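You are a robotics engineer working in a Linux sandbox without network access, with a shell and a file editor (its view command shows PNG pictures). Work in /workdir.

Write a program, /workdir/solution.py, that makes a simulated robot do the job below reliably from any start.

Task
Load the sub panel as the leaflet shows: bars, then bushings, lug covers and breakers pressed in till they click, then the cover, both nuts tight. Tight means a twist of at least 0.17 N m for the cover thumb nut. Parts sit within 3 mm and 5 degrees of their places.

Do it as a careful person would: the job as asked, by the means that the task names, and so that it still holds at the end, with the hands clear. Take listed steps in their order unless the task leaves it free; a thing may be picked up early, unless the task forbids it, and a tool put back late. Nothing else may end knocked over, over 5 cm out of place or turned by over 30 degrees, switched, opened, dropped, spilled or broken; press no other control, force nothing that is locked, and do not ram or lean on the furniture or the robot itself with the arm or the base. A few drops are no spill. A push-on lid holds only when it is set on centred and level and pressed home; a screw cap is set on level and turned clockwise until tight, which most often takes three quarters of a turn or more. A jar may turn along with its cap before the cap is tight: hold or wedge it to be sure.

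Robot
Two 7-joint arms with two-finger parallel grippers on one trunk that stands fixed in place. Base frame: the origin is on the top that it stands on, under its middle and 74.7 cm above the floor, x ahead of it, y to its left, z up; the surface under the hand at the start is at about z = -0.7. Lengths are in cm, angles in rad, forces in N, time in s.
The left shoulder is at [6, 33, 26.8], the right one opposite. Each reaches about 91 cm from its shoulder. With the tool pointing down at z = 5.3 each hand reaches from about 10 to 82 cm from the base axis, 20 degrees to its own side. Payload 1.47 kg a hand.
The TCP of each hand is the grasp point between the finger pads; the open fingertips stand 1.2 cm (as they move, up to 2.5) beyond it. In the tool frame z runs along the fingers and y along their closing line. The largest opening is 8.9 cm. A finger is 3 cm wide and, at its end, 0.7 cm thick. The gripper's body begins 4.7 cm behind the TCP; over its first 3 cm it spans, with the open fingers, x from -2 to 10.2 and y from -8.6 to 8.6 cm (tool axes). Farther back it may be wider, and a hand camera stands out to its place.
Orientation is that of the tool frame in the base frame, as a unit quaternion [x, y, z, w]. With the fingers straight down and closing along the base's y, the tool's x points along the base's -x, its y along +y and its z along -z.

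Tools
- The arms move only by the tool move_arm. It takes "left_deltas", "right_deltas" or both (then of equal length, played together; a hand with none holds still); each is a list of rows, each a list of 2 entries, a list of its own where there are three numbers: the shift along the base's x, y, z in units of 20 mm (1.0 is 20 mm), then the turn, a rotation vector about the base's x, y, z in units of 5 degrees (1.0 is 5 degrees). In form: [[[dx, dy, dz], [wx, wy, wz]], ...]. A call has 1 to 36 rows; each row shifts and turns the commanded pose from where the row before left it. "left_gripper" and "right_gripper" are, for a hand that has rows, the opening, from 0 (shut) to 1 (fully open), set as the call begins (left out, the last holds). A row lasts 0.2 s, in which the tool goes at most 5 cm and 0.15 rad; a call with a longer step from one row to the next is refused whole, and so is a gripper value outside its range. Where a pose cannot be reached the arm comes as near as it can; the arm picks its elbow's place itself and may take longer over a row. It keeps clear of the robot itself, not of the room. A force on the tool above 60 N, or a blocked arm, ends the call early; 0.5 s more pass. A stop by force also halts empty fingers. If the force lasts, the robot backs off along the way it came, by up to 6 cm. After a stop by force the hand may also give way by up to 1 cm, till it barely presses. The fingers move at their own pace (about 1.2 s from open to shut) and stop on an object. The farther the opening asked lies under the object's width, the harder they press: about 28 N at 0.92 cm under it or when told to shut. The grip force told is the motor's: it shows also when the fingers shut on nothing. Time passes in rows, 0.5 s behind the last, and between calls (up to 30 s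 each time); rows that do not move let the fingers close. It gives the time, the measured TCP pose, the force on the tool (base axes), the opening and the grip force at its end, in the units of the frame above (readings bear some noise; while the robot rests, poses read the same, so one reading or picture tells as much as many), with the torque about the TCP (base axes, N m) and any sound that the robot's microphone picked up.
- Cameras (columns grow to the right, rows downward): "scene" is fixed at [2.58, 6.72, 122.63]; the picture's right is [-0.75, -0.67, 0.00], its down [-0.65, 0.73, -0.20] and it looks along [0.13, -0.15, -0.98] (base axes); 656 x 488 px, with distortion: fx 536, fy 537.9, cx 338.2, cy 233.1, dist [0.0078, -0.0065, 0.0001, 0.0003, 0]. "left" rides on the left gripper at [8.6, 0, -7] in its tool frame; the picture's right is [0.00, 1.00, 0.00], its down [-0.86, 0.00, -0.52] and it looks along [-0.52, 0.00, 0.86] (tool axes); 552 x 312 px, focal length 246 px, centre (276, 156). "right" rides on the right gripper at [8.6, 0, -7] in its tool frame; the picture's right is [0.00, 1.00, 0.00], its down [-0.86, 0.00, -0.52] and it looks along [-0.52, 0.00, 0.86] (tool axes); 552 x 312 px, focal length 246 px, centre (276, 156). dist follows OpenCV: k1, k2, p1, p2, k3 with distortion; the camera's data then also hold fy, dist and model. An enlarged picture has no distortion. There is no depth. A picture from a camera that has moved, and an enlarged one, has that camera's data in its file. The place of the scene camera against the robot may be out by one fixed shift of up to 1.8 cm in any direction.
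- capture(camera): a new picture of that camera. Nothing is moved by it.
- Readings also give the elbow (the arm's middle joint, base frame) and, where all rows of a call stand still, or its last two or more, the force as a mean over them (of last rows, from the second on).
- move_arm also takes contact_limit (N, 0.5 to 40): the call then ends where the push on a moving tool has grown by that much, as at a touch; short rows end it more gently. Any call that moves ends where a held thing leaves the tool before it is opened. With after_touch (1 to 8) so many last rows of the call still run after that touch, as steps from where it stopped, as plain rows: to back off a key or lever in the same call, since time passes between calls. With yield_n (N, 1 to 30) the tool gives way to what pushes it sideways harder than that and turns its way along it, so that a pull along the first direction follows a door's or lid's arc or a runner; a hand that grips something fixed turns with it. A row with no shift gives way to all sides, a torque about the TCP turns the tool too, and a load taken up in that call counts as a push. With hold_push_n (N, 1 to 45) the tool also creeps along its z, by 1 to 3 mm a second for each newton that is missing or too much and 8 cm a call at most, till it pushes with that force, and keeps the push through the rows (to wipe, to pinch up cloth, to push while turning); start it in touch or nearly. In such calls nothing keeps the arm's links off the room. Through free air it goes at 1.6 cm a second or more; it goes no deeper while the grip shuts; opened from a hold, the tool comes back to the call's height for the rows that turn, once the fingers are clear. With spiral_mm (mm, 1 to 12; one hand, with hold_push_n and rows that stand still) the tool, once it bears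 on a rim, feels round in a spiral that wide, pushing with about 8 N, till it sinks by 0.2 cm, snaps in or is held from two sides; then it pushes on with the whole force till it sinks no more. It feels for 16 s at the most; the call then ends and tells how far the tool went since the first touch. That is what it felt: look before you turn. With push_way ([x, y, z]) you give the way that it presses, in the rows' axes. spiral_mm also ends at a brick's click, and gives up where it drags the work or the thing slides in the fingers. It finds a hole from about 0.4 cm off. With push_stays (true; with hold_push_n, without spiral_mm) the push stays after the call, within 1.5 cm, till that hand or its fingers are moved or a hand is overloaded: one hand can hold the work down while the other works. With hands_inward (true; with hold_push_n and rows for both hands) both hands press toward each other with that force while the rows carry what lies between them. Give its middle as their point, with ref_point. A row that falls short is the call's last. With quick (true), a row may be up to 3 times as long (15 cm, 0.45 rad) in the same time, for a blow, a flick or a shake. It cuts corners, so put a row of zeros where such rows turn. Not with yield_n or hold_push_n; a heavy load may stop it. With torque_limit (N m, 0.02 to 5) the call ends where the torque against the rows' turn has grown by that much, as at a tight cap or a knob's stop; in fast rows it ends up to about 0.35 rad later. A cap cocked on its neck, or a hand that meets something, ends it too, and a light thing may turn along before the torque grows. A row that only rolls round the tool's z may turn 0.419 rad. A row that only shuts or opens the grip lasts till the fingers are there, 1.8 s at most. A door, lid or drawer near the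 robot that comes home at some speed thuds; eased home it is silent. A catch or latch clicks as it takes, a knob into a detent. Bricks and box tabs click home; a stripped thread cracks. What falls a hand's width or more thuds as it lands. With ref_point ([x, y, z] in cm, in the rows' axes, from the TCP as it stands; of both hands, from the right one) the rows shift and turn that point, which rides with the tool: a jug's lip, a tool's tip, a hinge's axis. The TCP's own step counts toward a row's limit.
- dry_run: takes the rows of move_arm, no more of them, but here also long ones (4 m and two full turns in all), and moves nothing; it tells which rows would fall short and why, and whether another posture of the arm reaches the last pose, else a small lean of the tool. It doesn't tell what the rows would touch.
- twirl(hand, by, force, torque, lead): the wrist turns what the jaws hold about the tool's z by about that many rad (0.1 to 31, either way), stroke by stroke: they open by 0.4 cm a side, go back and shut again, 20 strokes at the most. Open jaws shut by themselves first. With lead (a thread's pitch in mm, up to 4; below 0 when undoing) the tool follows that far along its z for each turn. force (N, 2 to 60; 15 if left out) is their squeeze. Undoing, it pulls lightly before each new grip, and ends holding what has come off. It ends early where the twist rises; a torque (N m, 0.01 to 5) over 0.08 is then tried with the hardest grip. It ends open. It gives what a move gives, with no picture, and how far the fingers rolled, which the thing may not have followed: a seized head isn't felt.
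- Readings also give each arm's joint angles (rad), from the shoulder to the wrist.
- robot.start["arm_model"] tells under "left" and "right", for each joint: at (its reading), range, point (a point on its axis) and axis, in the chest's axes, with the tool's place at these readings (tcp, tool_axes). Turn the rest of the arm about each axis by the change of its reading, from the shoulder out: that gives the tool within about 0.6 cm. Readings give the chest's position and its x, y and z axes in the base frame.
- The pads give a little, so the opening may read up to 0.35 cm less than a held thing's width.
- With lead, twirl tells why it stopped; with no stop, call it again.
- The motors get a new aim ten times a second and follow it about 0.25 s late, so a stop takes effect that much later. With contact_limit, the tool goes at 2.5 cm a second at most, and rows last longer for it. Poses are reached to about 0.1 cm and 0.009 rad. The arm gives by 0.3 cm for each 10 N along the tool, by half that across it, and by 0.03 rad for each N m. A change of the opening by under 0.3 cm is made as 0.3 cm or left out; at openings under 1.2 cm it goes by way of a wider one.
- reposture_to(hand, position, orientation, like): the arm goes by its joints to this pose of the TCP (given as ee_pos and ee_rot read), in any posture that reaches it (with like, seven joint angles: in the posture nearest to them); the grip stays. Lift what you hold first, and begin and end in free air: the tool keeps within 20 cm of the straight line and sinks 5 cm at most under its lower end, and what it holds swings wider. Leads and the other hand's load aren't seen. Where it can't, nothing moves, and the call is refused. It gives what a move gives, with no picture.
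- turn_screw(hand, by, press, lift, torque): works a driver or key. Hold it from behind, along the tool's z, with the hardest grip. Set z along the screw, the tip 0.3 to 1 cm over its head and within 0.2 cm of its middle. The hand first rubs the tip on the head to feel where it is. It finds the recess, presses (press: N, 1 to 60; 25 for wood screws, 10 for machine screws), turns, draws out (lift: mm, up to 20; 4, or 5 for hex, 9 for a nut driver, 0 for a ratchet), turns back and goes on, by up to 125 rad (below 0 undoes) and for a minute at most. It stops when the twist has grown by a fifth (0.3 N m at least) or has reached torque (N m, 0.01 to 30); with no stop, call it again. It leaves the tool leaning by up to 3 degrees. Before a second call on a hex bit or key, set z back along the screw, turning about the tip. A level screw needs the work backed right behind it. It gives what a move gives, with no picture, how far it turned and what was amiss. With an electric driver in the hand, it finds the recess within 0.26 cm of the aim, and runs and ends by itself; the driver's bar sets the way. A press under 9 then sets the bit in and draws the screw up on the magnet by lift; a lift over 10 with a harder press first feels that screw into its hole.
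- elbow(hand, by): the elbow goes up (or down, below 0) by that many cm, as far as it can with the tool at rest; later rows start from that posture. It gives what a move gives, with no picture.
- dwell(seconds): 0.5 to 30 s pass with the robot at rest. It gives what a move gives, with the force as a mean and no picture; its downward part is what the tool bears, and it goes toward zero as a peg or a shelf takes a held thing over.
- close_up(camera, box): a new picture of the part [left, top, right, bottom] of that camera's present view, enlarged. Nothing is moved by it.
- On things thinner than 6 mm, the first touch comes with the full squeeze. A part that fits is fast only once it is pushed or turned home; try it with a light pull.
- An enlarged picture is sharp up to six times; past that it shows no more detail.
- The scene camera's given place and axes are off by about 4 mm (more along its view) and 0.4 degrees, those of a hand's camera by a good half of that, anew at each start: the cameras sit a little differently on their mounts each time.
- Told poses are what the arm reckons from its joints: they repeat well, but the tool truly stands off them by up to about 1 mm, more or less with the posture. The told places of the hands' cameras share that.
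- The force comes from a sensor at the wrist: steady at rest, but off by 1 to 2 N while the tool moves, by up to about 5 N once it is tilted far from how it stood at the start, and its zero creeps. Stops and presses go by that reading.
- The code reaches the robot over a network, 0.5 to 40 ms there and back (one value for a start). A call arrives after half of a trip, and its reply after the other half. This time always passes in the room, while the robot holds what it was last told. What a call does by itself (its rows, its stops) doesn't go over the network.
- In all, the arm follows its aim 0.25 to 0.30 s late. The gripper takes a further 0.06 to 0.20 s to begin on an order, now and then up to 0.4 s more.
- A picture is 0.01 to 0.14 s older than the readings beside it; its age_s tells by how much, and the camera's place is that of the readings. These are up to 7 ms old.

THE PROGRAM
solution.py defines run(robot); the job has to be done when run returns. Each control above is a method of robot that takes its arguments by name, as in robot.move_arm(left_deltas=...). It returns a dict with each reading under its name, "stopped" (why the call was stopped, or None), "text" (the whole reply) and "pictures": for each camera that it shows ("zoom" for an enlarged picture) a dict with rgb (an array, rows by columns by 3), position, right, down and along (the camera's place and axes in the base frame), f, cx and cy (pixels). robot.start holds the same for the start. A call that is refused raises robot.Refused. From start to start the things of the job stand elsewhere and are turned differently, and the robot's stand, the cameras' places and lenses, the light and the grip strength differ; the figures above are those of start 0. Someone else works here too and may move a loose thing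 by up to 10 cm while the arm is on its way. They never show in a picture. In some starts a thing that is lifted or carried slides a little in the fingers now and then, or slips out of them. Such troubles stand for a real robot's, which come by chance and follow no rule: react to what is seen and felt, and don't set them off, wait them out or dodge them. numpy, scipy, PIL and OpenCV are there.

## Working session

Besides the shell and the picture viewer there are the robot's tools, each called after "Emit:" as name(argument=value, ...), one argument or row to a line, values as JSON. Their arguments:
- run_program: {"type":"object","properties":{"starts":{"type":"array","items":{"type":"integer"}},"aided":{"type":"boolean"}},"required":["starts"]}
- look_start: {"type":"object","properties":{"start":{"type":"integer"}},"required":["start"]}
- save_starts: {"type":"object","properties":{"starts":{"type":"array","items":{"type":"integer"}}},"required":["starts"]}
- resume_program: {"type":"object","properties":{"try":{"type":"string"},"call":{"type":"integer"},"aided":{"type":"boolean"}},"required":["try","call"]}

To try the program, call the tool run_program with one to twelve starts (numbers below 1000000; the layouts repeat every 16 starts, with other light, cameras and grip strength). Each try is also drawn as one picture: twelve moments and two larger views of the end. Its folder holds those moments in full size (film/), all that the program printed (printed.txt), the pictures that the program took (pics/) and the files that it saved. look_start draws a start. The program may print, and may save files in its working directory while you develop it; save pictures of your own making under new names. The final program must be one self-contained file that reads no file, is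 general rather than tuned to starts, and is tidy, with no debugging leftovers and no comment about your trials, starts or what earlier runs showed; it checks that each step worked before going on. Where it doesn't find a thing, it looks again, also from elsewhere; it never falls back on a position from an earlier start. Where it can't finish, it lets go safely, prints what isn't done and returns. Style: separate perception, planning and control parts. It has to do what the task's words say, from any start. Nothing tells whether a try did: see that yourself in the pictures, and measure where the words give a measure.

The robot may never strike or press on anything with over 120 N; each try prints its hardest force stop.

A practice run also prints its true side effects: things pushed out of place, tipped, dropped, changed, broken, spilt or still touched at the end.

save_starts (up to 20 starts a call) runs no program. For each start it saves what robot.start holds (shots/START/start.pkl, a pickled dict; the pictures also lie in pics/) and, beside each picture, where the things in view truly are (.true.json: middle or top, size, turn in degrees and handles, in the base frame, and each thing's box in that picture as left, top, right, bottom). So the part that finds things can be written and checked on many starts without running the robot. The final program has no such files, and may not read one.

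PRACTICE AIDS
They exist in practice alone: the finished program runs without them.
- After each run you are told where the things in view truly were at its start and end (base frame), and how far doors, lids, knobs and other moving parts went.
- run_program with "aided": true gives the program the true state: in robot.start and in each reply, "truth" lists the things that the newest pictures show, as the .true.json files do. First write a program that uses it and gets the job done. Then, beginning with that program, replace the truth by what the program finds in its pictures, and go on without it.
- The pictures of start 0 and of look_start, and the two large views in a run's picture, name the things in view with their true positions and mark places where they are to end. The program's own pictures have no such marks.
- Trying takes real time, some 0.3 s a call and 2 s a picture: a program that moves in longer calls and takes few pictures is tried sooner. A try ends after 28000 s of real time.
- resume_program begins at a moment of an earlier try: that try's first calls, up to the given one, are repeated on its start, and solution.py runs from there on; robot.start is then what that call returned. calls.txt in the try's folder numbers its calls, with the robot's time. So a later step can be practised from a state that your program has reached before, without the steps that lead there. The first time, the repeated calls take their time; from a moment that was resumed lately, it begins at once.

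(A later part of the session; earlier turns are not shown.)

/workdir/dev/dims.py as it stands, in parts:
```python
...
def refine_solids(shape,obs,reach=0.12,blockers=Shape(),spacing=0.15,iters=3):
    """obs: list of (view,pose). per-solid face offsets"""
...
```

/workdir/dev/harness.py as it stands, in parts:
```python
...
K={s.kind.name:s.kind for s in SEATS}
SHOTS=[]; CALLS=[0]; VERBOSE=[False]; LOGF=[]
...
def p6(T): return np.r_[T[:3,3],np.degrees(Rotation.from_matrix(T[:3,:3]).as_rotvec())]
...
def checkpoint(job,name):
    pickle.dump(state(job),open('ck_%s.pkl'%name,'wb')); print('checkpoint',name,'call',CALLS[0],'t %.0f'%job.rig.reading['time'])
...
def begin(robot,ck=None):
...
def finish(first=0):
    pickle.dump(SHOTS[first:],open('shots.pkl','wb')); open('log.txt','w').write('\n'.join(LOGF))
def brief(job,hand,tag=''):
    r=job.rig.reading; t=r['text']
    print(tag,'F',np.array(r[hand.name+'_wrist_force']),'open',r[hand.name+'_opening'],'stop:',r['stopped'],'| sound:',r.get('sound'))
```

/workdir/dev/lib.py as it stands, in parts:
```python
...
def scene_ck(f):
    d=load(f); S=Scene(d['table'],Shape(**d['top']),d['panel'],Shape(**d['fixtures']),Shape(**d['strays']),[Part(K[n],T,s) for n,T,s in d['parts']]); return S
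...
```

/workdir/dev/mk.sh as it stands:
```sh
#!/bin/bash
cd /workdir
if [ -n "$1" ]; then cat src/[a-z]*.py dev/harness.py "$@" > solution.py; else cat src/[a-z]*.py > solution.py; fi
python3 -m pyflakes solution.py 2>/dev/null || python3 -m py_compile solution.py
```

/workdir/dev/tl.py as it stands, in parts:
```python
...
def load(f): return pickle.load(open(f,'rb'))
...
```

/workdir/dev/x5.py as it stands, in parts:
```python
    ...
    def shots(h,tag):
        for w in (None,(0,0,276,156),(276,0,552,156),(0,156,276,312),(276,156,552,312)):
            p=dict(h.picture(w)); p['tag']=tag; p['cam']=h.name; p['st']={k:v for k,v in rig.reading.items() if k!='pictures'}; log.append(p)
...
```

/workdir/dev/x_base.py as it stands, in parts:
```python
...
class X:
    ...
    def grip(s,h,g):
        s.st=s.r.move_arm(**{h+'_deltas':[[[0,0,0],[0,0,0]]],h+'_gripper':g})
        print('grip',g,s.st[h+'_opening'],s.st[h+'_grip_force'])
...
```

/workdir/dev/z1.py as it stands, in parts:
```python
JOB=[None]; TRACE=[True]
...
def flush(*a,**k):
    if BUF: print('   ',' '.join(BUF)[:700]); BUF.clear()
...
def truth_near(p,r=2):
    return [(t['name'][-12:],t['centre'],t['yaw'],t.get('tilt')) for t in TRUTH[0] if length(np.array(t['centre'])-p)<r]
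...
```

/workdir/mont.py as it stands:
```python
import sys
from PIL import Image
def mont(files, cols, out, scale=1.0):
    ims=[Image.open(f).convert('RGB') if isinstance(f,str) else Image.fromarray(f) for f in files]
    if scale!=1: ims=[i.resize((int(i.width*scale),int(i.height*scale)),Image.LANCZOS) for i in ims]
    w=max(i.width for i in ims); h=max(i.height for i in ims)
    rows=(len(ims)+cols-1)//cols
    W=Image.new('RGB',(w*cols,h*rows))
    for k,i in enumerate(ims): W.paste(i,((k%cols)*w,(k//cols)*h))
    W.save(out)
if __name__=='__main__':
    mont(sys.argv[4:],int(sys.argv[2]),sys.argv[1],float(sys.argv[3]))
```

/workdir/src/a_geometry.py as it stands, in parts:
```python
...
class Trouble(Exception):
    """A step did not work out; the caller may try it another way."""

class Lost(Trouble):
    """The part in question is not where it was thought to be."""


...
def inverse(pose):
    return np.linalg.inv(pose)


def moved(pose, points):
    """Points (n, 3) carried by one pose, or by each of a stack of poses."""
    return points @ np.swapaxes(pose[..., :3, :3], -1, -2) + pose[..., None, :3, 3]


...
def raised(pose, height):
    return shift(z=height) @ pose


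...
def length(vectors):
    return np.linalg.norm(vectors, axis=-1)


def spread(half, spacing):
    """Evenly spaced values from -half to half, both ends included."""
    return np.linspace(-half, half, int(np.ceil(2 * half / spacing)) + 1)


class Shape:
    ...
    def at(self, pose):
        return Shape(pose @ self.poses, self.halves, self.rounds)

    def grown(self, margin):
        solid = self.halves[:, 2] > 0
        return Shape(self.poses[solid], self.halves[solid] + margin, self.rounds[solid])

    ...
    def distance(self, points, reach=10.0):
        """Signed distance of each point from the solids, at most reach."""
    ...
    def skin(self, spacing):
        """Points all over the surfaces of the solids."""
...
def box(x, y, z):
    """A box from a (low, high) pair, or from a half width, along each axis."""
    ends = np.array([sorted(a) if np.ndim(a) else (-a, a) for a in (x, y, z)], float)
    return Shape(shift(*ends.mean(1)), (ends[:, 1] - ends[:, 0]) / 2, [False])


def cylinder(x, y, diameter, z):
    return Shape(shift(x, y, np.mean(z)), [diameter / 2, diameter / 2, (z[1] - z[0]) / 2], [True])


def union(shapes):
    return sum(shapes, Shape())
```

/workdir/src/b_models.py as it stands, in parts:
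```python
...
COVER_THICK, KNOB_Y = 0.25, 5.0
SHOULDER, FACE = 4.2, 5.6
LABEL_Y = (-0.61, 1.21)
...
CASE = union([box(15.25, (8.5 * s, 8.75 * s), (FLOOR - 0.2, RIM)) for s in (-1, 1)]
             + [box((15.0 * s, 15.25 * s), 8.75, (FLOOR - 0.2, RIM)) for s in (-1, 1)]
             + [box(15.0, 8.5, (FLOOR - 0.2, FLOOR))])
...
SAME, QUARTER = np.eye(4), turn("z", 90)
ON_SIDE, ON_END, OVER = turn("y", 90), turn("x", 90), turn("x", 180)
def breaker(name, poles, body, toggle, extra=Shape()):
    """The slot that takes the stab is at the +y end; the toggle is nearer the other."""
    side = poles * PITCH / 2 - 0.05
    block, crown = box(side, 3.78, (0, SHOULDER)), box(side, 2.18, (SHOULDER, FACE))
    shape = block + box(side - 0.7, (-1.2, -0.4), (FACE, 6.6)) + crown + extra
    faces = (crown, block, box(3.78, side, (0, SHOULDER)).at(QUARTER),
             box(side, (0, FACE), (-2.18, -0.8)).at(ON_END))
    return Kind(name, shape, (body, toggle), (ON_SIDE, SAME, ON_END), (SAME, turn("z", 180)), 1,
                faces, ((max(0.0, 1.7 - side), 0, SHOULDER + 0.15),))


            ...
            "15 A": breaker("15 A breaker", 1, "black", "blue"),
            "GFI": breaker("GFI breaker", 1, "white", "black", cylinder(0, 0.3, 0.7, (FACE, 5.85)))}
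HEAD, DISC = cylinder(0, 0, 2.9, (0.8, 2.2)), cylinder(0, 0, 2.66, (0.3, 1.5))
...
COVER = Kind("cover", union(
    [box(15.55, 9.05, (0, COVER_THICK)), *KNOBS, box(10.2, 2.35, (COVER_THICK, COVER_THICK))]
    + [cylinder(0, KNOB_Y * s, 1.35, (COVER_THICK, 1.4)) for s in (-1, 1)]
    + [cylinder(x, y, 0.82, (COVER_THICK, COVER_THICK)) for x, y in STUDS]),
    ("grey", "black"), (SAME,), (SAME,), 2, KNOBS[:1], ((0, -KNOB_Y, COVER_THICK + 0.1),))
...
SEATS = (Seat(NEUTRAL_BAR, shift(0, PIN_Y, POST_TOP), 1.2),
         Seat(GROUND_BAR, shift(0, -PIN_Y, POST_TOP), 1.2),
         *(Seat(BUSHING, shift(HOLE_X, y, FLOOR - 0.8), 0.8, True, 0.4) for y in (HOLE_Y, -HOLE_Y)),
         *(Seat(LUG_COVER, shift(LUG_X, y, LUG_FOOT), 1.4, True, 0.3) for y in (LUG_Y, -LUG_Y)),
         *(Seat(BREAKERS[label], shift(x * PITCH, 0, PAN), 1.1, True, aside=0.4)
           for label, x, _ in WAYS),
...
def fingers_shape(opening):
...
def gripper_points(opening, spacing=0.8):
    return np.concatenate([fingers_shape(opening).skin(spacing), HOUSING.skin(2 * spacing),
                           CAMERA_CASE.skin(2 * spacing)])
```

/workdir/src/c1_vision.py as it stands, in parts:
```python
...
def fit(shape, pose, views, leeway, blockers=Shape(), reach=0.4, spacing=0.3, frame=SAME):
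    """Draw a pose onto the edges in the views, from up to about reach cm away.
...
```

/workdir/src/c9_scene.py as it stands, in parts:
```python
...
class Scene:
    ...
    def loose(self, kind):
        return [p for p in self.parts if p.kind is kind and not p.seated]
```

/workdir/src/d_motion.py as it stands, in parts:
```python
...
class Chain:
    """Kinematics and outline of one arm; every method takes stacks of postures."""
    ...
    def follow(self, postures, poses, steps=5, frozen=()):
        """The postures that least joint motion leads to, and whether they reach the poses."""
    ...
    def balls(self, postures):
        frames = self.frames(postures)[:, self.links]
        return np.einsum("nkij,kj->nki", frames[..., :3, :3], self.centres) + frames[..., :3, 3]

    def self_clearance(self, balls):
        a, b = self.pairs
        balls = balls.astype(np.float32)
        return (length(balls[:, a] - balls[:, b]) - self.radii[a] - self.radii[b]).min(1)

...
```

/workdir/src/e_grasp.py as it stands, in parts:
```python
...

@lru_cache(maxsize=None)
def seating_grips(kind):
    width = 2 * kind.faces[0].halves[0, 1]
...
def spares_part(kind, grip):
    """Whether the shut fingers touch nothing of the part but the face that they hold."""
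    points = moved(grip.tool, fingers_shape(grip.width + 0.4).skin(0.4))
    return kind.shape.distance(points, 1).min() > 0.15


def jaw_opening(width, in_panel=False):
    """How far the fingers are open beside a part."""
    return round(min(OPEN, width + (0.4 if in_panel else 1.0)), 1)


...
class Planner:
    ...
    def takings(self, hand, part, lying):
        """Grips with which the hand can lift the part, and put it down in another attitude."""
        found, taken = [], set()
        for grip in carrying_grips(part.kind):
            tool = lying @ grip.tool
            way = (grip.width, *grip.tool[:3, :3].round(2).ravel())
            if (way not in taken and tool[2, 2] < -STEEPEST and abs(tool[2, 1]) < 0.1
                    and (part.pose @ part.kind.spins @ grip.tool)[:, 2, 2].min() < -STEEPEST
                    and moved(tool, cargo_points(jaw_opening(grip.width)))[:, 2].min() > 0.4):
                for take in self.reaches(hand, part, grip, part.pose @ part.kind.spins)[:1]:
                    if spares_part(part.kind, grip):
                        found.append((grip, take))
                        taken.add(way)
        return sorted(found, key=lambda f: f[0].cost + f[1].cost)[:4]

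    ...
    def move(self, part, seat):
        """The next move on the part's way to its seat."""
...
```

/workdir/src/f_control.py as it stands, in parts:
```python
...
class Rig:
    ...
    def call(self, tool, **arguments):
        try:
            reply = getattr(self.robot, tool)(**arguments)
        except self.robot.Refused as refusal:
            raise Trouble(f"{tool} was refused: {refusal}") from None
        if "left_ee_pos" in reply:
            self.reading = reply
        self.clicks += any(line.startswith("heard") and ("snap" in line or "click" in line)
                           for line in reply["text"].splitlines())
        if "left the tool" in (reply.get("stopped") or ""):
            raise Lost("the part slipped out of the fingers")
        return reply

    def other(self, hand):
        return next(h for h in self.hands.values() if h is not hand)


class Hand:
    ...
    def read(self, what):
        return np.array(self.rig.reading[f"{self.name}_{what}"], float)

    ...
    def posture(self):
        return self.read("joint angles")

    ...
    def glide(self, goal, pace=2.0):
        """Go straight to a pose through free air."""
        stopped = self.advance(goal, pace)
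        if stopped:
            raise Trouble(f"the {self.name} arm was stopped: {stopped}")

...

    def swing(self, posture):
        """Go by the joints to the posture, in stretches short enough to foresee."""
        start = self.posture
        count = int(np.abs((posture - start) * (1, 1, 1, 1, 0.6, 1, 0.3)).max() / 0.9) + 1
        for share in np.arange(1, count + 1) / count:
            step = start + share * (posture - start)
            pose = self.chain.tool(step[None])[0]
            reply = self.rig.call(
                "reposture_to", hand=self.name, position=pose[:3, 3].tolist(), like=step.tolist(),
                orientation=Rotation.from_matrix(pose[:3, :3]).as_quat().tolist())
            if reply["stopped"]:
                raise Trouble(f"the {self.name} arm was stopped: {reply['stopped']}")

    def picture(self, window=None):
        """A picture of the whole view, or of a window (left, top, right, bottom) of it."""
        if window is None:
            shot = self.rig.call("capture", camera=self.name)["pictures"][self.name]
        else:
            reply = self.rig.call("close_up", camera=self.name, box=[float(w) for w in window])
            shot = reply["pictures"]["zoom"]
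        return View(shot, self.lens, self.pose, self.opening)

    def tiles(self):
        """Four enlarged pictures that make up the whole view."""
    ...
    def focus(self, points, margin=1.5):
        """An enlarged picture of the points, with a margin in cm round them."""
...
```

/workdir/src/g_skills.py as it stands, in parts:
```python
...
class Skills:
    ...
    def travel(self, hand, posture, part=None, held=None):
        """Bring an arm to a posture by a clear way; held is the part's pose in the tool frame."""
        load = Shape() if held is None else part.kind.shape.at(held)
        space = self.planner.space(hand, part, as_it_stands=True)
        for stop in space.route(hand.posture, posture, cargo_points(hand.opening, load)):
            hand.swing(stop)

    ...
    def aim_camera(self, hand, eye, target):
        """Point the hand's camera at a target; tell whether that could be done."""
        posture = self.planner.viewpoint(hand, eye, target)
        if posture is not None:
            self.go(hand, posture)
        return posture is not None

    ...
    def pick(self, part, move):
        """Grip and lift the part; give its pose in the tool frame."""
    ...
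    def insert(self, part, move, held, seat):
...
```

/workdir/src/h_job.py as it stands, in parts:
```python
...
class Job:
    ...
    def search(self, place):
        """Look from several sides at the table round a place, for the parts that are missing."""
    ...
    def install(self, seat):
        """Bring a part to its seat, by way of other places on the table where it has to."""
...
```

View /workdir/pics/a.png

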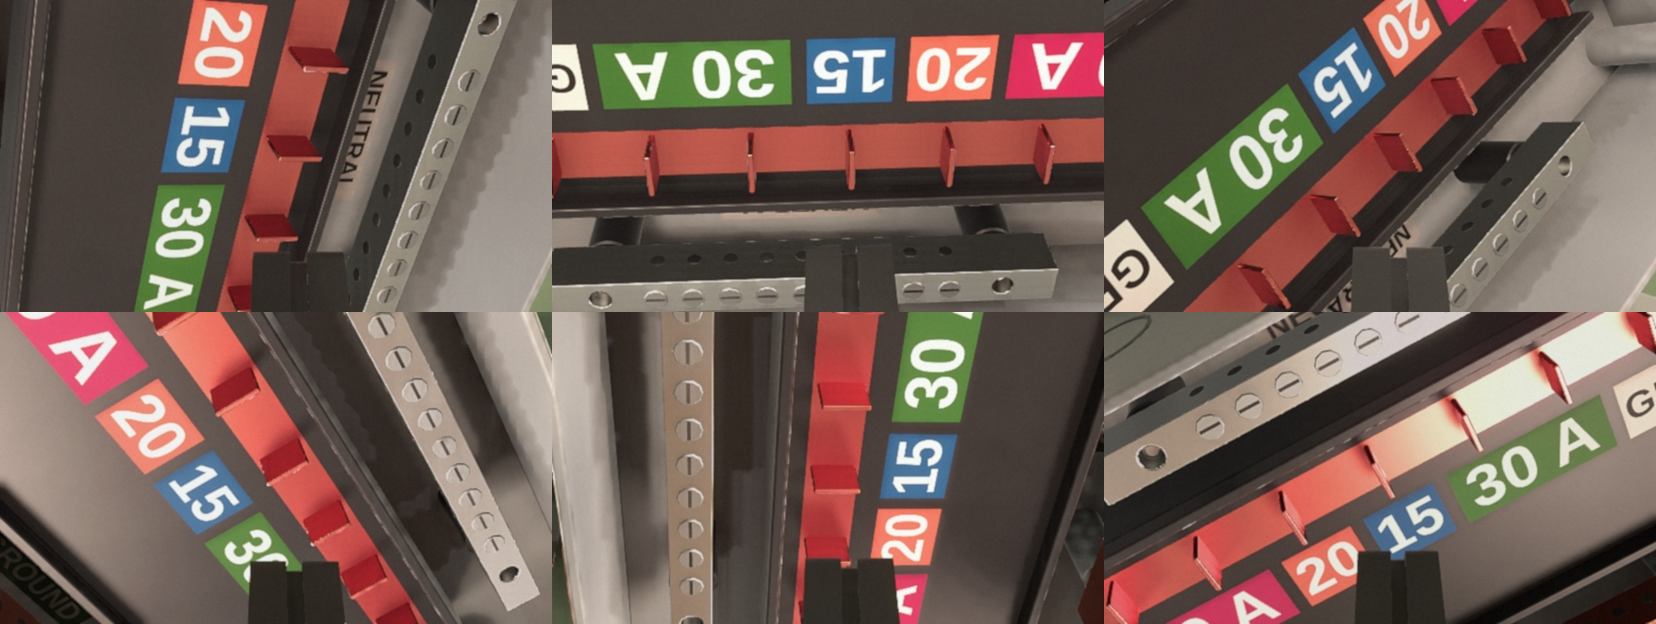

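```bash
cd /workdir && python3 - <<'E'
def sub(p,a,b):
    s=open(p).read(); assert s.count(a)==1,(p,a,s.count(a)); open(p,'w').write(s.replace(a,b))
open('dev/ed.py','w').write('''def sub(p,a,b):
    import glob
    p=p if '/' in p else glob.glob('/workdir/src/'+p+'*')[0]
    s=open(p).read(); assert s.count(a)==1,(p,a,s.count(a)); open(p,'w').write(s.replace(a,b))
def between(p,a,z,b):
    """replace from the start of a up to (not including) z"""
    import glob
    p=p if '/' in p else glob.glob('/workdir/src/'+p+'*')[0]
    s=open(p).read(); assert s.count(a)==1,(p,a,s.count(a)); i=s.index(a); j=s.index(z,i+1) if z else len(s); open(p,'w').write(s[:i]+b+s[j:])
''')
import sys; sys.path.insert(0,'dev')
from ed import *
sub('b_','SHOULDER, FACE = 4.2, 5.6','SHOULDER, FACE = 4.19, 5.58')
sub('b_','''    block, crown = box(side, 3.78, (0, SHOULDER)), box(side, 2.18, (SHOULDER, FACE))
    shape = block + box(side - 0.7, (-1.2, -0.4), (FACE, 6.6)) + crown + extra
''','''    block, crown = box(side, 3.79, (0, SHOULDER)), box(side - 0.02, 2.18, (SHOULDER, FACE))
    marks = union(box((x - 0.13, x + 0.13), (-3.79, -1.7), (0, 0)).at(OVER)
                  + cylinder(x, -3.0, 0.8, (SHOULDER, SHOULDER)) for x in spread(side - 1.22, 3.0))
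    shape = block + box(side - 0.68, (-1.16, -0.33), (FACE, 6.55)) + crown + marks + extra
''')
sub('b_','box(3.78, side, (0, SHOULDER)).at(QUARTER)','box(3.79, side, (0, SHOULDER)).at(QUARTER)')
sub('b_','cylinder(0, 0.3, 0.7, (FACE, 5.85))','box(0.45, (0.15, 0.6), (FACE, 5.8))')
between('e_','@lru_cache(maxsize=None)\ndef spares_part','def jaw_opening','''def spares_part(kind, grip, pose):
    """Whether the fingers come down clear of the part, and shut on nothing but the face to hold."""
    tool, shape = pose @ grip.tool, kind.shape.at(pose)
    descent = np.array([raised(tool, height) for height in np.arange(0, 6, 0.5)])
    return (shape.distance(moved(tool, fingers_shape(grip.width + 0.4).skin(0.4)), 1).min() > 0.15
            and shape.distance(moved(descent, fingers_shape(grip.width + 1.0).skin(0.6)), 1).min() > 0.3)


''')
sub('e_','spares_part(part.kind, grip)','spares_part(part.kind, grip, take.pose)')
E
cat > dev/q.py <<'E'
from dims import *
V=shots('027'); S=scene_ck('data/ck16_5.pkl'); D=load('runs/027_start16/shots.pkl')
for idx in ((0,1,2,3),range(4,10)):
    vs=[V[i] for i in idx]; n,T=D[idx[0]]['fits'][0]; sh=K[n].shape
    T,s=fit(sh,T,vs,(1,1,1,0,0,.1),CASE.at(S.panel),0.4,0.2)
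    obs=[(v,fit(sh,T,[v],(.05,.05,.05,0,0,0),CASE.at(S.panel),0.2,0.2)[0]) for v in vs]
    print(n,s); refine_solids(sh,obs,0.12,CASE.at(S.panel))
E
python3 dev/q.py | grep -E "cyl|breaker|^[35] "
cat > dev/r.py <<'E'
def run(robot):
    job=JOB[0]=begin(robot,'/workdir/data/ck16_5.pkl')
    try:
        for k,seat in list(enumerate(SEATS))[6:9]:
            job.install(seat); checkpoint(job,k)
    finally: flush(); finish()
E
dev/mk.sh dev/z1.py dev/r.py
```

```text
30 A breaker 0.7073350548744202
3 box x -1.43 -1.11 y 1.70 3.79 z -0.01 -0.01 [ 9 11  0  0  0 21]
4 cyl -1.33 -3.08 d 0.71 z 4.17 4.17 [16 14 22  0  0 23]
5 box x 1.12 1.42 y 1.70 3.79 z -0.01 -0.01 [12 13  0  0  0 25]
6 cyl 1.21 -3.08 d 0.69 z 4.17 4.17 [23 22 30  0  0 29]
GFI breaker 0.6899860501289368
3 box x -0.22 0.05 y 1.70 3.79 z 0.03 0.03 [22 25  0  0  0 74]
4 cyl -0.00 -3.08 d 0.67 z 4.23 4.23 [27 25 32  0  0 31]
5 box x -0.41 0.49 y 0.13 0.69 z 5.62 5.75 [ 8 23 24 23 27 53]
```

Emit:
resume_program(
  try="026_start16",
  call=512,
  aided=true,
)

```text
start 16: the program crashed; ended at 784 s after 112 calls; force stops 0; side effects: none; picture: runs/028_start16/film.png
truly, at the start (base frame, cm): silver neutral bar middle [40.3, -51.8, 0.1], turned -90.0 degrees; copper ground bar middle [44.2, -18.8, 0.1], turned -120.0 degrees; gray panel cover middle [46.5, 40.3, 2.0], turned 97.0 degrees; black double breaker middle [17.4, -26.0, 1.8], turned -105.0 degrees; black single breaker middle [34.5, -36.9, 0.6], turned 126.0 degrees; gray double breaker middle [43.7, 1.6, 1.8], turned -25.0 degrees; white single breaker middle [32.6, -49.4, 0.6], turned 158.0 degrees; black single breaker middle [56.9, -32.6, 0.6], turned -87.0 degrees; black cable bushing middle [15.5,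 16.5, 0.5], turned -164.0 degrees; yellow lug cover middle [26.6, 14.6, 0.4], turned -109.0 degrees; cover thumb nut middle [34.6, 14.2, 0.1], turned -70.0 degrees; black cable bushing middle [15.1, -5.7, 0.5], turned -180.0 degrees; yellow lug cover middle [39.8, 16.9, 0.4], turned 157.0 degrees; cover thumb nut middle [25.5, 20.1, 0.1], turned -80.0 degrees; leaflet middle [63.5, -1.4, 12.6], turned -90.0 degrees
truly, at the end (base frame, cm): silver neutral bar middle [34.8, -2.9, 4.6], turned -90.0 degrees; copper ground bar middle [22.2, -2.8, 4.6], turned -90.0 degrees; gray panel cover middle [46.5, 40.3, 2.0], turned 97.0 degrees; black double breaker middle [50.0, -46.0, 2.6], turned -150.0 degrees; black single breaker middle [34.5, -36.9, 0.6], turned 126.0 degrees; gray double breaker middle [43.7, 1.6, 1.8], turned -25.0 degrees; white single breaker middle [32.6, -49.4, 0.6], turned 158.0 degrees; black single breaker middle [56.9, -32.6, 0.6], turned -87.0 degrees; black cable bushing middle [25.5, -15.5, 1.8], turned -36.0 degrees; yellow lug cover middle [26.0, 9.9, 4.3], turned 0.0 degrees; cover thumb nut middle [34.6, 14.2, 0.1], turned -70.0 degrees; black cable bushing middle [31.5, -15.5, 1.8], turned -73.0 degrees; yellow lug cover middle [31.2, 9.9, 4.3], turned 0.0 degrees; cover thumb nut middle [25.5, 20.1, 0.1], turned -80.0 degrees
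  set down 60 A breaker right [ 50. -43.] up 0.0 call 526
  set down 60 A breaker right [ 50. -46.] up 1.0 call 545
reposture_to was refused: it found no way there; nothing moved
the 60 A breaker is not where it was
  set down 60 A breaker right [ 50. -46.] up 1.0 call 585
reposture_to was refused: it found no way there; nothing moved
the 60 A breaker is not where it was
  set down 60 A breaker right [ 50. -46.] up 1.0 call 618
Traceback (most recent call last):
  File "solution.py", line 2028, in run
    job.install(seat); checkpoint(job,k)
    ~~~~~~~~~~~^^^^^^
  File "solution.py", line 1931, in install
    raise Trouble(f"the {seat.kind.name} could not be seated")
<run_path>.Trouble: the 60 A breaker could not be seated
```

```bash
cd /workdir && grep -E "^(55[5-9]|56[0-9]) repost|RAISED|^ *right_joint" runs/028_start16/log.txt | awk '/repost/||/RAISED/{print prev; print} {prev=$0}' | sed -E 's/([0-9]\.[0-9]{2})[0-9]+/\1/g' | cut -c1-260 | head -24
```

```text
right_joint angles: [-0.56, 0.43, -0.03, 1.89, 0.65, 1.37, 0.65]
stopped RAISED reposture_to was refused: it found no way there; nothing moved
right_joint angles: [-0.02, -0.33, -0.00, 2.45, -0.56, 1.01, 2.45]
556 reposture_to {'hand': 'right', 'position': [48.12, -34.99, 20.47], 'like': [0.34, -0.11, 0.0, 2.40, -1.00, 1.13, 1.93], 'orientation': [0.79, -0.43, 0.31, 0.28]}
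right_joint angles: [0.31, -0.11, 0.03, 2.41, -1.00, 1.12, 1.93]
561 reposture_to {'hand': 'right', 'position': [55.29, -44.49, 22.74], 'like': [-0.13, 0.01, 0.0, 2.08, -0.30, 0.90, 0.50], 'orientation': [0.96, -0.23, 0.08, 0.11]}
right_joint angles: [0.10, 0.01, -0.24, 2.07, -0.30, 0.91, 0.51]
566 reposture_to {'hand': 'right', 'position': [48.12, -51.66, 22.74], 'like': [-0.41, -0.21, 0.0, 2.36, -0.00, 0.70, 0.68], 'orientation': [0.84, -0.51, 0.14, -0.01]}
right_joint angles: [-0.37, 0.34, -0.00, 2.41, -0.09, -0.41, 0.05]
stopped RAISED reposture_to was refused: it found no way there; nothing moved
```

```bash
cd /workdir && cat > dev/ref.py <<'E'
import sys,re,glob
for f in sorted(glob.glob(f'/workdir/runs/{sys.argv[1]}*/log.txt')):
  t=open(f).read()
  for blk in re.split(r'\n(?=\d+ [a-z_]+ \{)',t):
    head=blk.split('\n')[0]
    if 'reposture' in head:
        a=eval(head.split(' ',2)[2]); h=a['hand']; q=eval(re.search(h+r'_joint angles: (.*)',blk)[1]); d=max(abs(x-y) for x,y in zip(q,a['like']))
        if 'RAISED' in blk or d>0.3: print(f.split('/')[-2],head.split()[0],h,'at',q,re.search(h+r'_ee_pos: (.*)',blk)[1],'like',[round(x,2) for x in a['like']],[round(x) for x in a['position']],blk.split('RAISED')[1][-45:] if 'RAISED' in blk else '')
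E
python3 dev/ref.py 02
```

```text
027_start16 530 right at [-0.276, 0.03, -0.361, 2.541, 1.122, 0.52, 1.777] [43.27, -54.49, 8.8] like [-0.67, 0.03, 0.04, 2.54, 1.11, 0.51, 1.79] [43, -54, 9] 
027_start16 531 right at [-0.506, -0.002, -0.597, 2.496, 0.527, 1.148, 2.164] [27.78, -54.43, 9.76] like [-1.1, 0.0, 0.0, 2.49, 0.52, 1.15, 2.17] [28, -54, 10] 
027_start16 533 right at [-0.333, 0.028, -0.412, 2.353, 0.14, 1.089, 1.229] [33.14, -54.77, 10.86] like [-0.75, 0.03, 0.0, 2.35, 0.13, 1.09, 1.24] [33, -55, 11] 
028_start16 546 right at [-0.565, 0.435, -0.031, 1.892, 0.654, 1.375, 0.658] [50.01, -46.21, 11.58] like [-0.49, 0.01, -0.01, 2.51, 1.38, 0.66, -2.19] [49, -46, 12] refused: it found no way there; nothing moved
028_start16 586 right at [-0.372, 0.347, -0.002, 2.419, -0.099, -0.41, 0.051] [60.06, -52.48, 11.43] like [-0.17, -0.06, 0.04, 2.52, -0.85, 0.45, -0.95] [51, -42, 13] refused: it found no way there; nothing moved
```

```bash
cd /workdir && cat > dev/q.py <<'E'
from lib import *
import re
st=load('data/ck16_5.pkl')['start']; C={h:Chain(st,h) for h in ('left','right')}
rows=[]
for f in sorted(glob.glob('/workdir/runs/0[12]*/log.txt')):
  prev=None
  for blk in re.split(r'\n(?=\d+ [a-z_]+ \{)',open(f).read()):
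    head=blk.split('\n')[0]
    if 'reposture' in head and prev:
        a=eval(head.split(' ',2)[2]); h=a['hand']; q=np.array(eval(re.search(h+r'_joint angles: (.*)',prev)[1])); c=C[h]
        L=q+np.linspace(0,1,21)[:,None]*(np.array(a['like'])-q); T=c.tool(L); z=T[:,2,3]
        rows.append(('RAISED' in blk,min(z[0],z[-1])-z.min(),z.min(),c.self_clearance(c.balls(L)).min(),np.abs(L[-1]-L[0]).max(),moved(T,gripper_points(5.0))[...,2].min(),length(T[:,:3,3]-np.linspace(T[0,:3,3],T[-1,:3,3],21)).max()))
    if 'joint angles' in blk: prev=blk
R=np.array(rows); print(len(R)); print(R[R[:,0]>0]); print(np.percentile(R[R[:,0]==0],[0,1,5,50,95,99,100],axis=0))
E
python3 dev/q.py
```

```text
537
[[ 1.     0.    11.593 14.564  2.851  8.433  3.728]
 [ 1.     0.212 11.246 14.608  0.997  7.58   4.79 ]]
[[ 0.     0.     5.76   2.499  0.008  2.157  0.   ]
 [ 0.     0.     7.164  2.927  0.02   3.549  0.001]
 [ 0.     0.     9.375  7.639  0.144  5.912  0.055]
 [ 0.     0.    16.604 15.276  0.81  13.814  1.522]
 [ 0.     0.364 36.586 17.649  2.006 33.553  3.831]
 [ 0.     1.33  36.758 19.044  2.491 33.845  4.965]
 [ 0.     2.754 37.104 19.525  2.866 34.184 10.397]]
```

```bash
cd /workdir && cat > dev/r.py <<'E'
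def run(robot):
    job=JOB[0]=begin(robot,'/workdir/data/ck16_5.pkl'); h=job.rig.hands['right']
    def go(q):
        T=h.chain.tool(q[None])[0]
        try:
            job.rig.call('reposture_to',hand='right',position=T[:3,3].tolist(),like=q.tolist(),orientation=Rotation.from_matrix(T[:3,:3]).as_quat().tolist()); return True
        except Trouble as e: return False
    a=h.posture; b=np.array([-0.49, 0.01, -0.01, 2.51, 1.38, 0.66, -2.19])
    def up(q,z): return h.chain.follow(q[None],raised(h.chain.tool(q[None]),z),10)[0][0]
    for s in (1,.9,.8,.6,.4,.2):
        ok=go(a+s*(b-a)); print('share',s,ok,h.posture)
        if ok:
            print('rest',go(b),h.posture); print('back',go(a),h.posture); break
    for z in (1,2,4,8):
        print('up',z,go(up(a,z)),end=' '); ok=go(up(b,z)); print(ok,h.posture)
        if ok: print('down',go(b)); break
E
dev/mk.sh dev/z1.py dev/r.py
```

```text
(no output)
```

Emit:
resume_program(
  try="028_start16",
  call=545,
)

```text
start 16: the program ran to its end; ended at 714 s after 7 calls; force stops 0; side effects: wj cb main is still touched; picture: runs/029_start16/film.png
truly, at the start (base frame, cm): silver neutral bar middle [40.3, -51.8, 0.1], turned -90.0 degrees; copper ground bar middle [44.2, -18.8, 0.1], turned -120.0 degrees; gray panel cover middle [46.5, 40.3, 2.0], turned 97.0 degrees; black double breaker middle [17.4, -26.0, 1.8], turned -105.0 degrees; black single breaker middle [34.5, -36.9, 0.6], turned 126.0 degrees; gray double breaker middle [43.7, 1.6, 1.8], turned -25.0 degrees; white single breaker middle [32.6, -49.4, 0.6], turned 158.0 degrees; black single breaker middle [56.9, -32.6, 0.6], turned -87.0 degrees; black cable bushing middle [15.5, 16.5, 0.5], turned -164.0 degrees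; yellow lug cover middle [26.6, 14.6, 0.4], turned -109.0 degrees; cover thumb nut middle [34.6, 14.2, 0.1], turned -70.0 degrees; black cable bushing middle [15.1, -5.7, 0.5], turned -180.0 degrees; yellow lug cover middle [39.8, 16.9, 0.4], turned 157.0 degrees; cover thumb nut middle [25.5, 20.1, 0.1], turned -80.0 degrees; leaflet middle [63.5, -1.4, 12.6], turned -90.0 degrees
truly, at the end (base frame, cm): silver neutral bar middle [34.8, -2.9, 4.6], turned -90.0 degrees; copper ground bar middle [22.2, -2.8, 4.6], turned -90.0 degrees; gray panel cover middle [46.5, 40.3, 2.0], turned 97.0 degrees; black double breaker middle [50.0, -46.1, 11.7], turned -150.0 degrees; black single breaker middle [34.5, -36.9, 0.6], turned 126.0 degrees; gray double breaker middle [43.7, 1.6, 1.8], turned -25.0 degrees; white single breaker middle [32.6, -49.4, 0.6], turned 158.0 degrees; black single breaker middle [56.9, -32.6, 0.6], turned -87.0 degrees; black cable bushing middle [25.5, -15.5, 1.8], turned -36.0 degrees; yellow lug cover middle [26.0, 9.9, 4.3], turned 0.0 degrees; cover thumb nut middle [34.6, 14.2, 0.1], turned -70.0 degrees; black cable bushing middle [31.5, -15.5, 1.8], turned -73.0 degrees; yellow lug cover middle [31.2, 9.9, 4.3], turned 0.0 degrees; cover thumb nut middle [25.5, 20.1, 0.1], turned -80.0 degrees
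share 1 False [-0.56  0.43 -0.03  1.89  0.65  1.38  0.66]
share 0.9 True [-0.46  0.05 -0.05  2.45  1.31  0.73 -1.91]
rest True [-0.45  0.01 -0.05  2.51  1.38  0.66 -2.19]
back False [-0.45  0.01 -0.05  2.51  1.38  0.66 -2.19]
up 1 False True [-0.45 -0.02 -0.05  2.51  1.34  0.67 -2.15]
down True
```

```bash
cd /workdir && python3 - <<'E'
import sys; sys.path.insert(0,'dev')
from ed import *
sub('b_','cylinder(x, -3.0, 0.8,','cylinder(x, -3.08, 0.69,')
sub('b_','(x - 0.13, x + 0.13)','(x - 0.15, x + 0.15)')
sub('b_','box(0.45, (0.15, 0.6), (FACE, 5.8))','box(0.45, (0.13, 0.69), (FACE, 5.75))')
between('f_','    def swing(self','    def picture(','''    def swing(self, posture):
        """Go by the joints to the posture, in stretches short enough to foresee."""
        start, pose = self.posture, self.chain.tool(posture[None])[0]
        self._swing(start, posture)

    def _swing(self, start, end):
        pose = self.chain.tool(end[None])[0]
        stretch = np.abs((end - start) * (1, 1, 1, 1, 0.6, 1, 0.4)).max()
        if stretch < 1.0:
            try:
                stopped = self.rig.call(
                    "reposture_to", hand=self.name, position=pose[:3, 3].tolist(), like=end.tolist(),
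                    orientation=Rotation.from_matrix(pose[:3, :3]).as_quat().tolist())["stopped"]
                if stopped:
                    raise Trouble(f"the {self.name} arm was stopped: {stopped}")
                return
            except Refusal:
                if stretch < 0.15:
                    return self.glide(pose)
        self._swing(start, (start + end) / 2)
        self._swing((start + end) / 2, end)

''')
sub('f_','raise Trouble(f"{tool} was refused','raise Refusal(f"{tool} was refused')
sub('f_','''        start, pose = self.posture, self.chain.tool(posture[None])[0]
        self._swing(start, posture)

    def _swing(self, start, end):
        pose =''','''        start = self.posture if start is None else start
        pose =''')
sub('f_','def swing(self, posture):\n        """Go by the joints to the posture,','def swing(self, end, start=None):\n        """Go by the joints to a posture,')
sub('f_','''        self._swing(start, (start + end) / 2)
        self._swing((start + end) / 2, end)''','''        self.swing((start + end) / 2, start)
        self.swing(end, (start + end) / 2)''')
sub('a_','class Lost(','class Refusal(Trouble):\n    """The robot would not take a call; nothing has moved."""\n\n\nclass Lost(')
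E
cat > dev/r.py <<'E'
def run(robot):
    job=JOB[0]=begin(robot,'/workdir/data/ck16_5.pkl')
    try:
        for k,seat in list(enumerate(SEATS))[6:9]:
            job.install(seat); checkpoint(job,k)
    except Trouble as e: print('FAILED',e)
    finally: flush(); finish()
E
dev/mk.sh dev/z1.py dev/r.py
```

```text
(no output)
```

Emit:
resume_program(
  try="026_start16",
  call=512,
  aided=true,
)

```text
start 16: the program ran to its end; ended at 1008 s after 256 calls; force stops 0; side effects: none; picture: runs/030_start16/film.png
truly, at the start (base frame, cm): silver neutral bar middle [40.3, -51.8, 0.1], turned -90.0 degrees; copper ground bar middle [44.2, -18.8, 0.1], turned -120.0 degrees; gray panel cover middle [46.5, 40.3, 2.0], turned 97.0 degrees; black double breaker middle [17.4, -26.0, 1.8], turned -105.0 degrees; black single breaker middle [34.5, -36.9, 0.6], turned 126.0 degrees; gray double breaker middle [43.7, 1.6, 1.8], turned -25.0 degrees; white single breaker middle [32.6, -49.4, 0.6], turned 158.0 degrees; black single breaker middle [56.9, -32.6, 0.6], turned -87.0 degrees; black cable bushing middle [15.5, 16.5, 0.5], turned -164.0 degrees; yellow lug cover middle [26.6, 14.6, 0.4], turned -109.0 degrees; cover thumb nut middle [34.6, 14.2, 0.1], turned -70.0 degrees; black cable bushing middle [15.1, -5.7, 0.5], turned -180.0 degrees; yellow lug cover middle [39.8, 16.9, 0.4], turned 157.0 degrees; cover thumb nut middle [25.5, 20.1, 0.1], turned -80.0 degrees; leaflet middle [63.5, -1.4, 12.6], turned -90.0 degrees
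truly, at the end (base frame, cm): silver neutral bar middle [34.8, -2.9, 4.6], turned -90.0 degrees; copper ground bar middle [22.2, -2.8, 4.6], turned -90.0 degrees; gray panel cover middle [46.5, 40.3, 2.0], turned 97.0 degrees; black double breaker middle [28.6, 4.8, 7.2], turned -90.0 degrees; gray single breaker middle [28.6, 0.9, 7.2], turned -90.0 degrees; black single breaker middle [34.5, -36.9, 0.6], turned 126.0 degrees; gray double breaker middle [43.7, 1.6, 1.8], turned -25.0 degrees; white single breaker middle [32.6, -49.4, 0.6], turned 158.0 degrees; black single breaker middle [28.5, -1.6, 7.2], turned -90.0 degrees; black cable bushing middle [25.5, -15.5, 1.8], turned -36.0 degrees; yellow lug cover middle [26.0, 9.9, 4.3], turned 0.0 degrees; cover thumb nut middle [34.6, 14.2, 0.1], turned -70.0 degrees; black cable bushing middle [31.5, -15.5, 1.8], turned -73.0 degrees; yellow lug cover middle [31.2, 9.9, 4.3], turned 0.0 degrees; cover thumb nut middle [25.5, 20.1, 0.1], turned -80.0 degrees; leaflet middle [63.5, -1.4, 12.6], turned -90.0 degrees
  set down 60 A breaker right [ 50. -43.] up 0.0 call 527
  set down 60 A breaker right [ 50. -46.] up 1.0 call 543
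60 A breaker right [ -7.6  -0.   11.2   0.  180.    0. ] call 563
  inhand [ 0.   -0.   -0.01 -0.17  0.06 -0.04] 0.77 shot 9
  panel [-0.    0.06  0.06]
    [-0.10,0.04>0.03] 0.02/4 0.02/4 0.02/5 0.03/2
    0.02/6 0.02/10 -0.00/16(5) -0.01/22(6) -0.02/25(6) -0.08/29(8)! -0.08/5(8) -0.08/5(5) -0.08/2(5) -0.08/0(5) -0.08/1
  clicks 1 shot 11 goal [28.56  4.7   7.1 ] [('uble breaker', [28.6, 4.8, 7.2], -90.0, 0)]
checkpoint 6 call 591 t 772
  set down 20 A breaker right [ 46. -43.] up 0.0 call 605
  set down 20 A breaker right [ 48. -46.] up 1.0 call 626
20 A breaker right [ -3.3  -0.   11.2   0.  180.    0. ] call 647
  inhand [-0.    0.    0.   -0.09  0.03 -0.14] 0.66 shot 21
  panel [0.   0.04 0.04]
    [-0.05,0.04>1.39] 1.39/2 1.32/3 1.27/2 1.25/2 1.20/2 1.16/2 0.97/2 0.95/2 0.88/2 0.81/3 0.76/2 0.72/2 0.65/2 0.59/2 0.55/2 0.47/3 0.44/2 0.39/2 0.39/3 0.25/2 0.20/2 0.17/2 0.07/1 -0.03/1
    -0.05/6 -0.06/12(4) -0.07/15(4) -0.08/22(8) -0.21/23(8)! -0.21/6 -0.21/3 -0.21/1(6) -0.20/-0(5) -0.20/1
  clicks 1 shot 23 goal [28.52  0.89  7.12] [('ngle breaker', [28.6, 0.9, 7.2], -90.0, 0)]
checkpoint 7 call 694 t 914
  set down 15 A breaker right [ 52. -34.] up 1.0 call 708
15 A breaker right [ -0.8   0.   11.2   0.  180.    0. ] call 730
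  inhand [-0.   -0.01 -0.   -0.14  0.04  0.64] 0.59 shot 30
  panel [-0.01  0.05  0.05]
    [0.02,0.05>1.33] 1.25/2 1.18/2 1.14/1 1.09/1 0.93/2 0.83/1 0.72/2 0.71/2 0.59/1 0.52/3 0.52/3 0.40/0 0.38/1 0.26/2 0.14/2 0.04/1 0.02/1 -0.06/2
    -0.06/6 -0.08/12(4) -0.17/14! -0.17/4 -0.17/-0(5) -0.17/1 -0.16/1 -0.16/2
  clicks 1 shot 32 goal [28.52 -1.66  7.11] [('ngle breaker', [28.5, -1.6, 7.2], -90.0, 0)]
checkpoint 8 call 768 t 1008
```

```bash
cd /workdir && cp runs/030_start16/ck_8.pkl data/ck16_8.pkl && sed -i 's/ck16_5/ck16_8/; s/\[6:9\]/[9:13]/' dev/r.py && dev/mk.sh dev/z1.py dev/r.py
```

```text
(no output)
```

Emit:
resume_program(
  try="030_start16",
  call=768,
  aided=true,
)

```text
start 16: the program crashed; ended at 1263 s after 178 calls; force stops 1, the hardest at 76 N; side effects: none; picture: runs/031_start16/film.png
truly, at the start (base frame, cm): silver neutral bar middle [40.3, -51.8, 0.1], turned -90.0 degrees; copper ground bar middle [44.2, -18.8, 0.1], turned -120.0 degrees; gray panel cover middle [46.5, 40.3, 2.0], turned 97.0 degrees; black double breaker middle [17.4, -26.0, 1.8], turned -105.0 degrees; black single breaker middle [34.5, -36.9, 0.6], turned 126.0 degrees; gray double breaker middle [43.7, 1.6, 1.8], turned -25.0 degrees; white single breaker middle [32.6, -49.4, 0.6], turned 158.0 degrees; black single breaker middle [56.9, -32.6, 0.6], turned -87.0 degrees; black cable bushing middle [15.5, 16.5, 0.5], turned -164.0 degrees; yellow lug cover middle [26.6, 14.6, 0.4], turned -109.0 degrees; cover thumb nut middle [34.6, 14.2, 0.1], turned -70.0 degrees; black cable bushing middle [15.1, -5.7, 0.5], turned -180.0 degrees; yellow lug cover middle [39.8, 16.9, 0.4], turned 157.0 degrees; cover thumb nut middle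 [25.5, 20.1, 0.1], turned -80.0 degrees; leaflet middle [63.5, -1.4, 12.6], turned -90.0 degrees
truly, at the end (base frame, cm): silver neutral bar middle [34.8, -2.9, 4.6], turned -90.0 degrees; copper ground bar middle [22.2, -2.8, 4.6], turned -90.0 degrees; gray panel cover middle [46.5, 40.3, 2.0], turned 97.0 degrees; black double breaker middle [28.6, 4.8, 7.3], turned -90.0 degrees; gray single breaker middle [28.6, 1.0, 7.3], turned -91.0 degrees; black single breaker middle [28.5, -11.8, 7.2], turned -90.0 degrees; gray double breaker middle [28.5, -5.4, 7.2], turned -90.0 degrees; white single breaker middle [28.5, -9.2, 7.2], turned -90.0 degrees; black single breaker middle [57.2, -31.7, 0.6], turned -84.0 degrees; black cable bushing middle [25.5, -15.5, 1.8], turned -36.0 degrees; yellow lug cover middle [26.0, 9.9, 4.3], turned 0.0 degrees; cover thumb nut middle [34.6, 14.2, 0.1], turned -70.0 degrees; black cable bushing middle [31.5, -15.5, 1.8], turned -73.0 degrees; yellow lug cover middle [31.2, 9.9, 4.3], turned 0.0 degrees; cover thumb nut middle [25.5, 20.1, 0.1], turned -80.0 degrees; panel cover rest middle [40.5, 35.5, 0.0], turned -78.0 degrees
01 -0.32  0.25  0.02] 0.76 shot 6
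  panel [0.02 0.01 0.08]
    [0.00,0.08>0.13] 0.13/2 0.12/4 0.12/4 0.12/4
    0.12/6 0.11/13 0.11/17(5) 0.10/23(6) 0.09/26(6) 0.06/29(6) -0.04/34(9)! -0.04/6(10) -0.04/3(7) -0.04/2(6) -0.04/1 -0.04/1
  clicks 1 shot 8 goal [28.47 -5.44  7.08] [('uble breaker', [28.5, -5.4, 7.2], -90.0, 0)]
checkpoint 9 call 826 t 1093
  set down GFI breaker right [ 32. -52.] up 1.0 call 840
GFI breaker right [   6.8    0.    11.2 -180.    -0.    -0. ] call 865
  inhand [ 0.01 -0.05  0.11  0.16  0.37  0.11] 0.79 shot 15
  panel [-0.01 -0.09  0.09]
    [-0.07,-0.03>0.04] 0.03/3 0.03/3 0.03/4 0.03/4
    0.02/9 0.01/13 -0.08/19(6)! -0.08/3 -0.08/-0(5) -0.08/1
  clicks 1 shot 17 goal [28.54 -9.26  7.07] [('ngle breaker', [28.5, -9.2, 7.2], -90.0, 0)]
checkpoint 10 call 888 t 1181
  set down 15 A breaker right [ 36. -32.] up 1.0 call 901
15 A breaker right [   9.4   -0.    11.2 -180.    -0.    -0. ] call 918
  inhand [-0.    0.01 -0.   -0.19 -0.04 -0.59] 0.67 shot 24
  panel [ 0.02 -0.05  0.06]
    [0.01,0.00>0.83] 0.83/1 0.83/4 spiral[-0.10,0.05>-0.14]
    -0.15/6 -0.16/11 -0.17/14(4) -0.25/19! -0.25/3(6) -0.25/2 -0.24/3 -0.23/-1(6) -0.23/2
  clicks 1 shot 26 goal [ 28.49 -11.83   7.1 ] [('ngle breaker', [28.5, -11.8, 7.2], -90.0, 0)]
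checkpoint 11 call 941 t 1256
Traceback (most recent call last):
  File "solution.py", line 2038, in run
    job.install(seat); checkpoint(job,k)
    ~~~~~~~~~~~^^^^^^
  File "solution.py", line 1926, in install
    held = skills.pick(part, move)
  File "solution.py", line 1750, in pick
    pose = self.sight(hand, part, pose, views)
  File "solution.py", line 1736, in sight
    seen, edges, colours = judge(kind, pose, views, blockers, trust=0.1 if pose[2, 2] > 0.9 else 1)
                           ~~~~~^^^^^^^^^^^^^^^^^^^^^^^^^^^^^^^^^^^^^^^^^^^^^^^^^^^^^^^^^^^^^^^^^^^
  File "solution.py", line 923, in judge
    colours = [paint_match(kind, p, views, blockers) for p, _ in fits]
               ~~~~~~~~~~~^^^^^^^^^^^^^^^^^^^^^^^^^^
  File "solution.py", line 904, in paint_match
    points = solid.grown(-0.2).skin(max(0.3, solid.halves.max() / 4))
  File "solution.py", line 183, in skin
    return np.concatenate(parts)
           ~~~~~~~~~~~~~~^^^^^^^
ValueError: need at least one array to concatenate
```

```bash
cd /workdir && head -5 runs/031_start16/printed.txt | cut -c1-200; grep -E "^stopped" runs/031_start16/log.txt | sed -E 's/row [0-9]+//' | sort | uniq -c | cut -c1-200; for r in 030 031; do sed -n '700,712p' runs/${r}_start16/calls.txt | tr '\n' ';'; echo; done
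```

```text
  set down 30 A breaker right [ 50. -34.] up 1.0 call 780
30 A breaker right [  2.5  -0.   11.2   0.  180.    0. ] call 798
  inhand [-0.01 -0.   -0.01 -0.32  0.25  0.02] 0.76 shot 6
  panel [0.02 0.01 0.08]
    [0.00,0.08>0.13] 0.13/2 0.12/4 0.12/4 0.12/4
      1 stopped RAISED reposture_to was refused: it found no way there; nothing moved
      1 stopped in  (right hand): it sank and bears again, or is held from two sides; the commanded pose is now the measured one
      6 stopped in  (right hand): the force on the tool changed by as much as was asked; the commanded pose now lies on the row's line, as far along as the tool got
700 923.9 s move_arm;701 926.3 s move_arm;702 926.3 s close_up;703 927.1 s move_arm;704 929.4 s move_arm;705 930.2 s move_arm;706 931.4 s move_arm;707 931.4 s close_up;708 933.0 s move_arm;709 935.2 s reposture_to;710 937.2 s reposture_to;711 938.1 s reposture_to;712 939.5 s move_arm;
700 922.2 s move_arm;701 924.5 s move_arm;702 924.5 s close_up;703 925.3 s move_arm;704 927.7 s move_arm;705 928.4 s move_arm;706 929.8 s move_arm;707 929.8 s close_up;708 931.3 s move_arm;709 933.5 s reposture_to;710 935.5 s reposture_to;711 936.5 s reposture_to;712 938.0 s move_arm;
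```

```bash
cd /workdir && cp runs/031_start16/ck_11.pkl data/ck16_11.pkl && python3 - <<'E'
import sys; sys.path.insert(0,'dev')
from ed import *
sub('c2','''        points = solid.grown(-0.2).skin(max(0.3, solid.halves.max() / 4))
        if k == 0:
            points = points[points[:, 2] > points[:, 2].max() - 0.2] + (0, 0, 0.2)
''','''        inset = min(0.2, 0.9 * solid.halves.min())
        points = solid.grown(-inset).skin(max(0.3, solid.halves.max() / 4))
        if k == 0:
            points = points[points[:, 2] > points[:, 2].max() - 0.2] + (0, 0, inset)
''')
E
cat > dev/r.py <<'E'
def run(robot):
    job=JOB[0]=begin(robot,'/workdir/data/ck16_11.pkl'); S=job.scene; sk=job.skills
    try:
        part=S.loose(COVER)[0]; seat=SEATS[12]; m=job.planner.move(part,seat); hand=m.hand; other=job.rig.other(hand)
        print(hand.name,m.seats,m.cost,p6(part.pose))
        held=sk.pick(part,m); brief(job,hand); print(hand.read('wrist_torque'),p6(held))
        def own():
            v=hand.picture(); T,s=fit(COVER.shape,search(COVER.shape,hand.pose@held,[v],(.2,.2,.4,.06,.03,.03),frame=hand.pose),[v],(1,1,1,.1,.1,.1),reach=0.3); SHOTS[-1]['fits']=[('cover',T)]
            print('own',v.number,p6(inverse(hand.pose@held)@T),s); return T
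        own()
        sk.travel(hand,m.leave.posture,part,held)
        hand.glide(raised(m.leave.pose,3.5)@inverse(held)); T=own(); checkpoint(job,'hover'); pickle.dump((held,hand.name),open('held.pkl','wb'))
        part.pose=T; job.planner.parked[hand],keep=hand.posture,job.planner.parked[hand]; vs=[]
        for e,t in (((30,-10,24),(12,-4,10)),((22,-22,24),(12,-4,10)),((28,12,24),(10,0,10)),((0,-24,24),(0,-4,10)),((-26,-16,24),(-10,0,10))):
            e,t=moved(S.panel,np.array([e,t]))
            try:
                if sk.aim_camera(other,e,t):
                    v=other.focus(t[None],9); vs.append(v)
            except Trouble as x: print(x)
        T2,s=fit(COVER.shape,T,vs,(1,1,1,.1,.1,.1),fingers_shape(2.1).at(hand.pose)); print('other',p6(inverse(hand.pose@held)@T2),s,[v.number for v in vs])
        for v in vs: SHOTS[v.number]['fits']=[('cover',T2),('panel',S.panel)]
        print(truth_near(part.middle,3),(T2@COVER.middle)[:3,3])
    except Trouble as e: print('FAILED',e)
    finally: flush(); finish()
E
dev/mk.sh dev/z1.py dev/r.py
```

```text
(no output)
```

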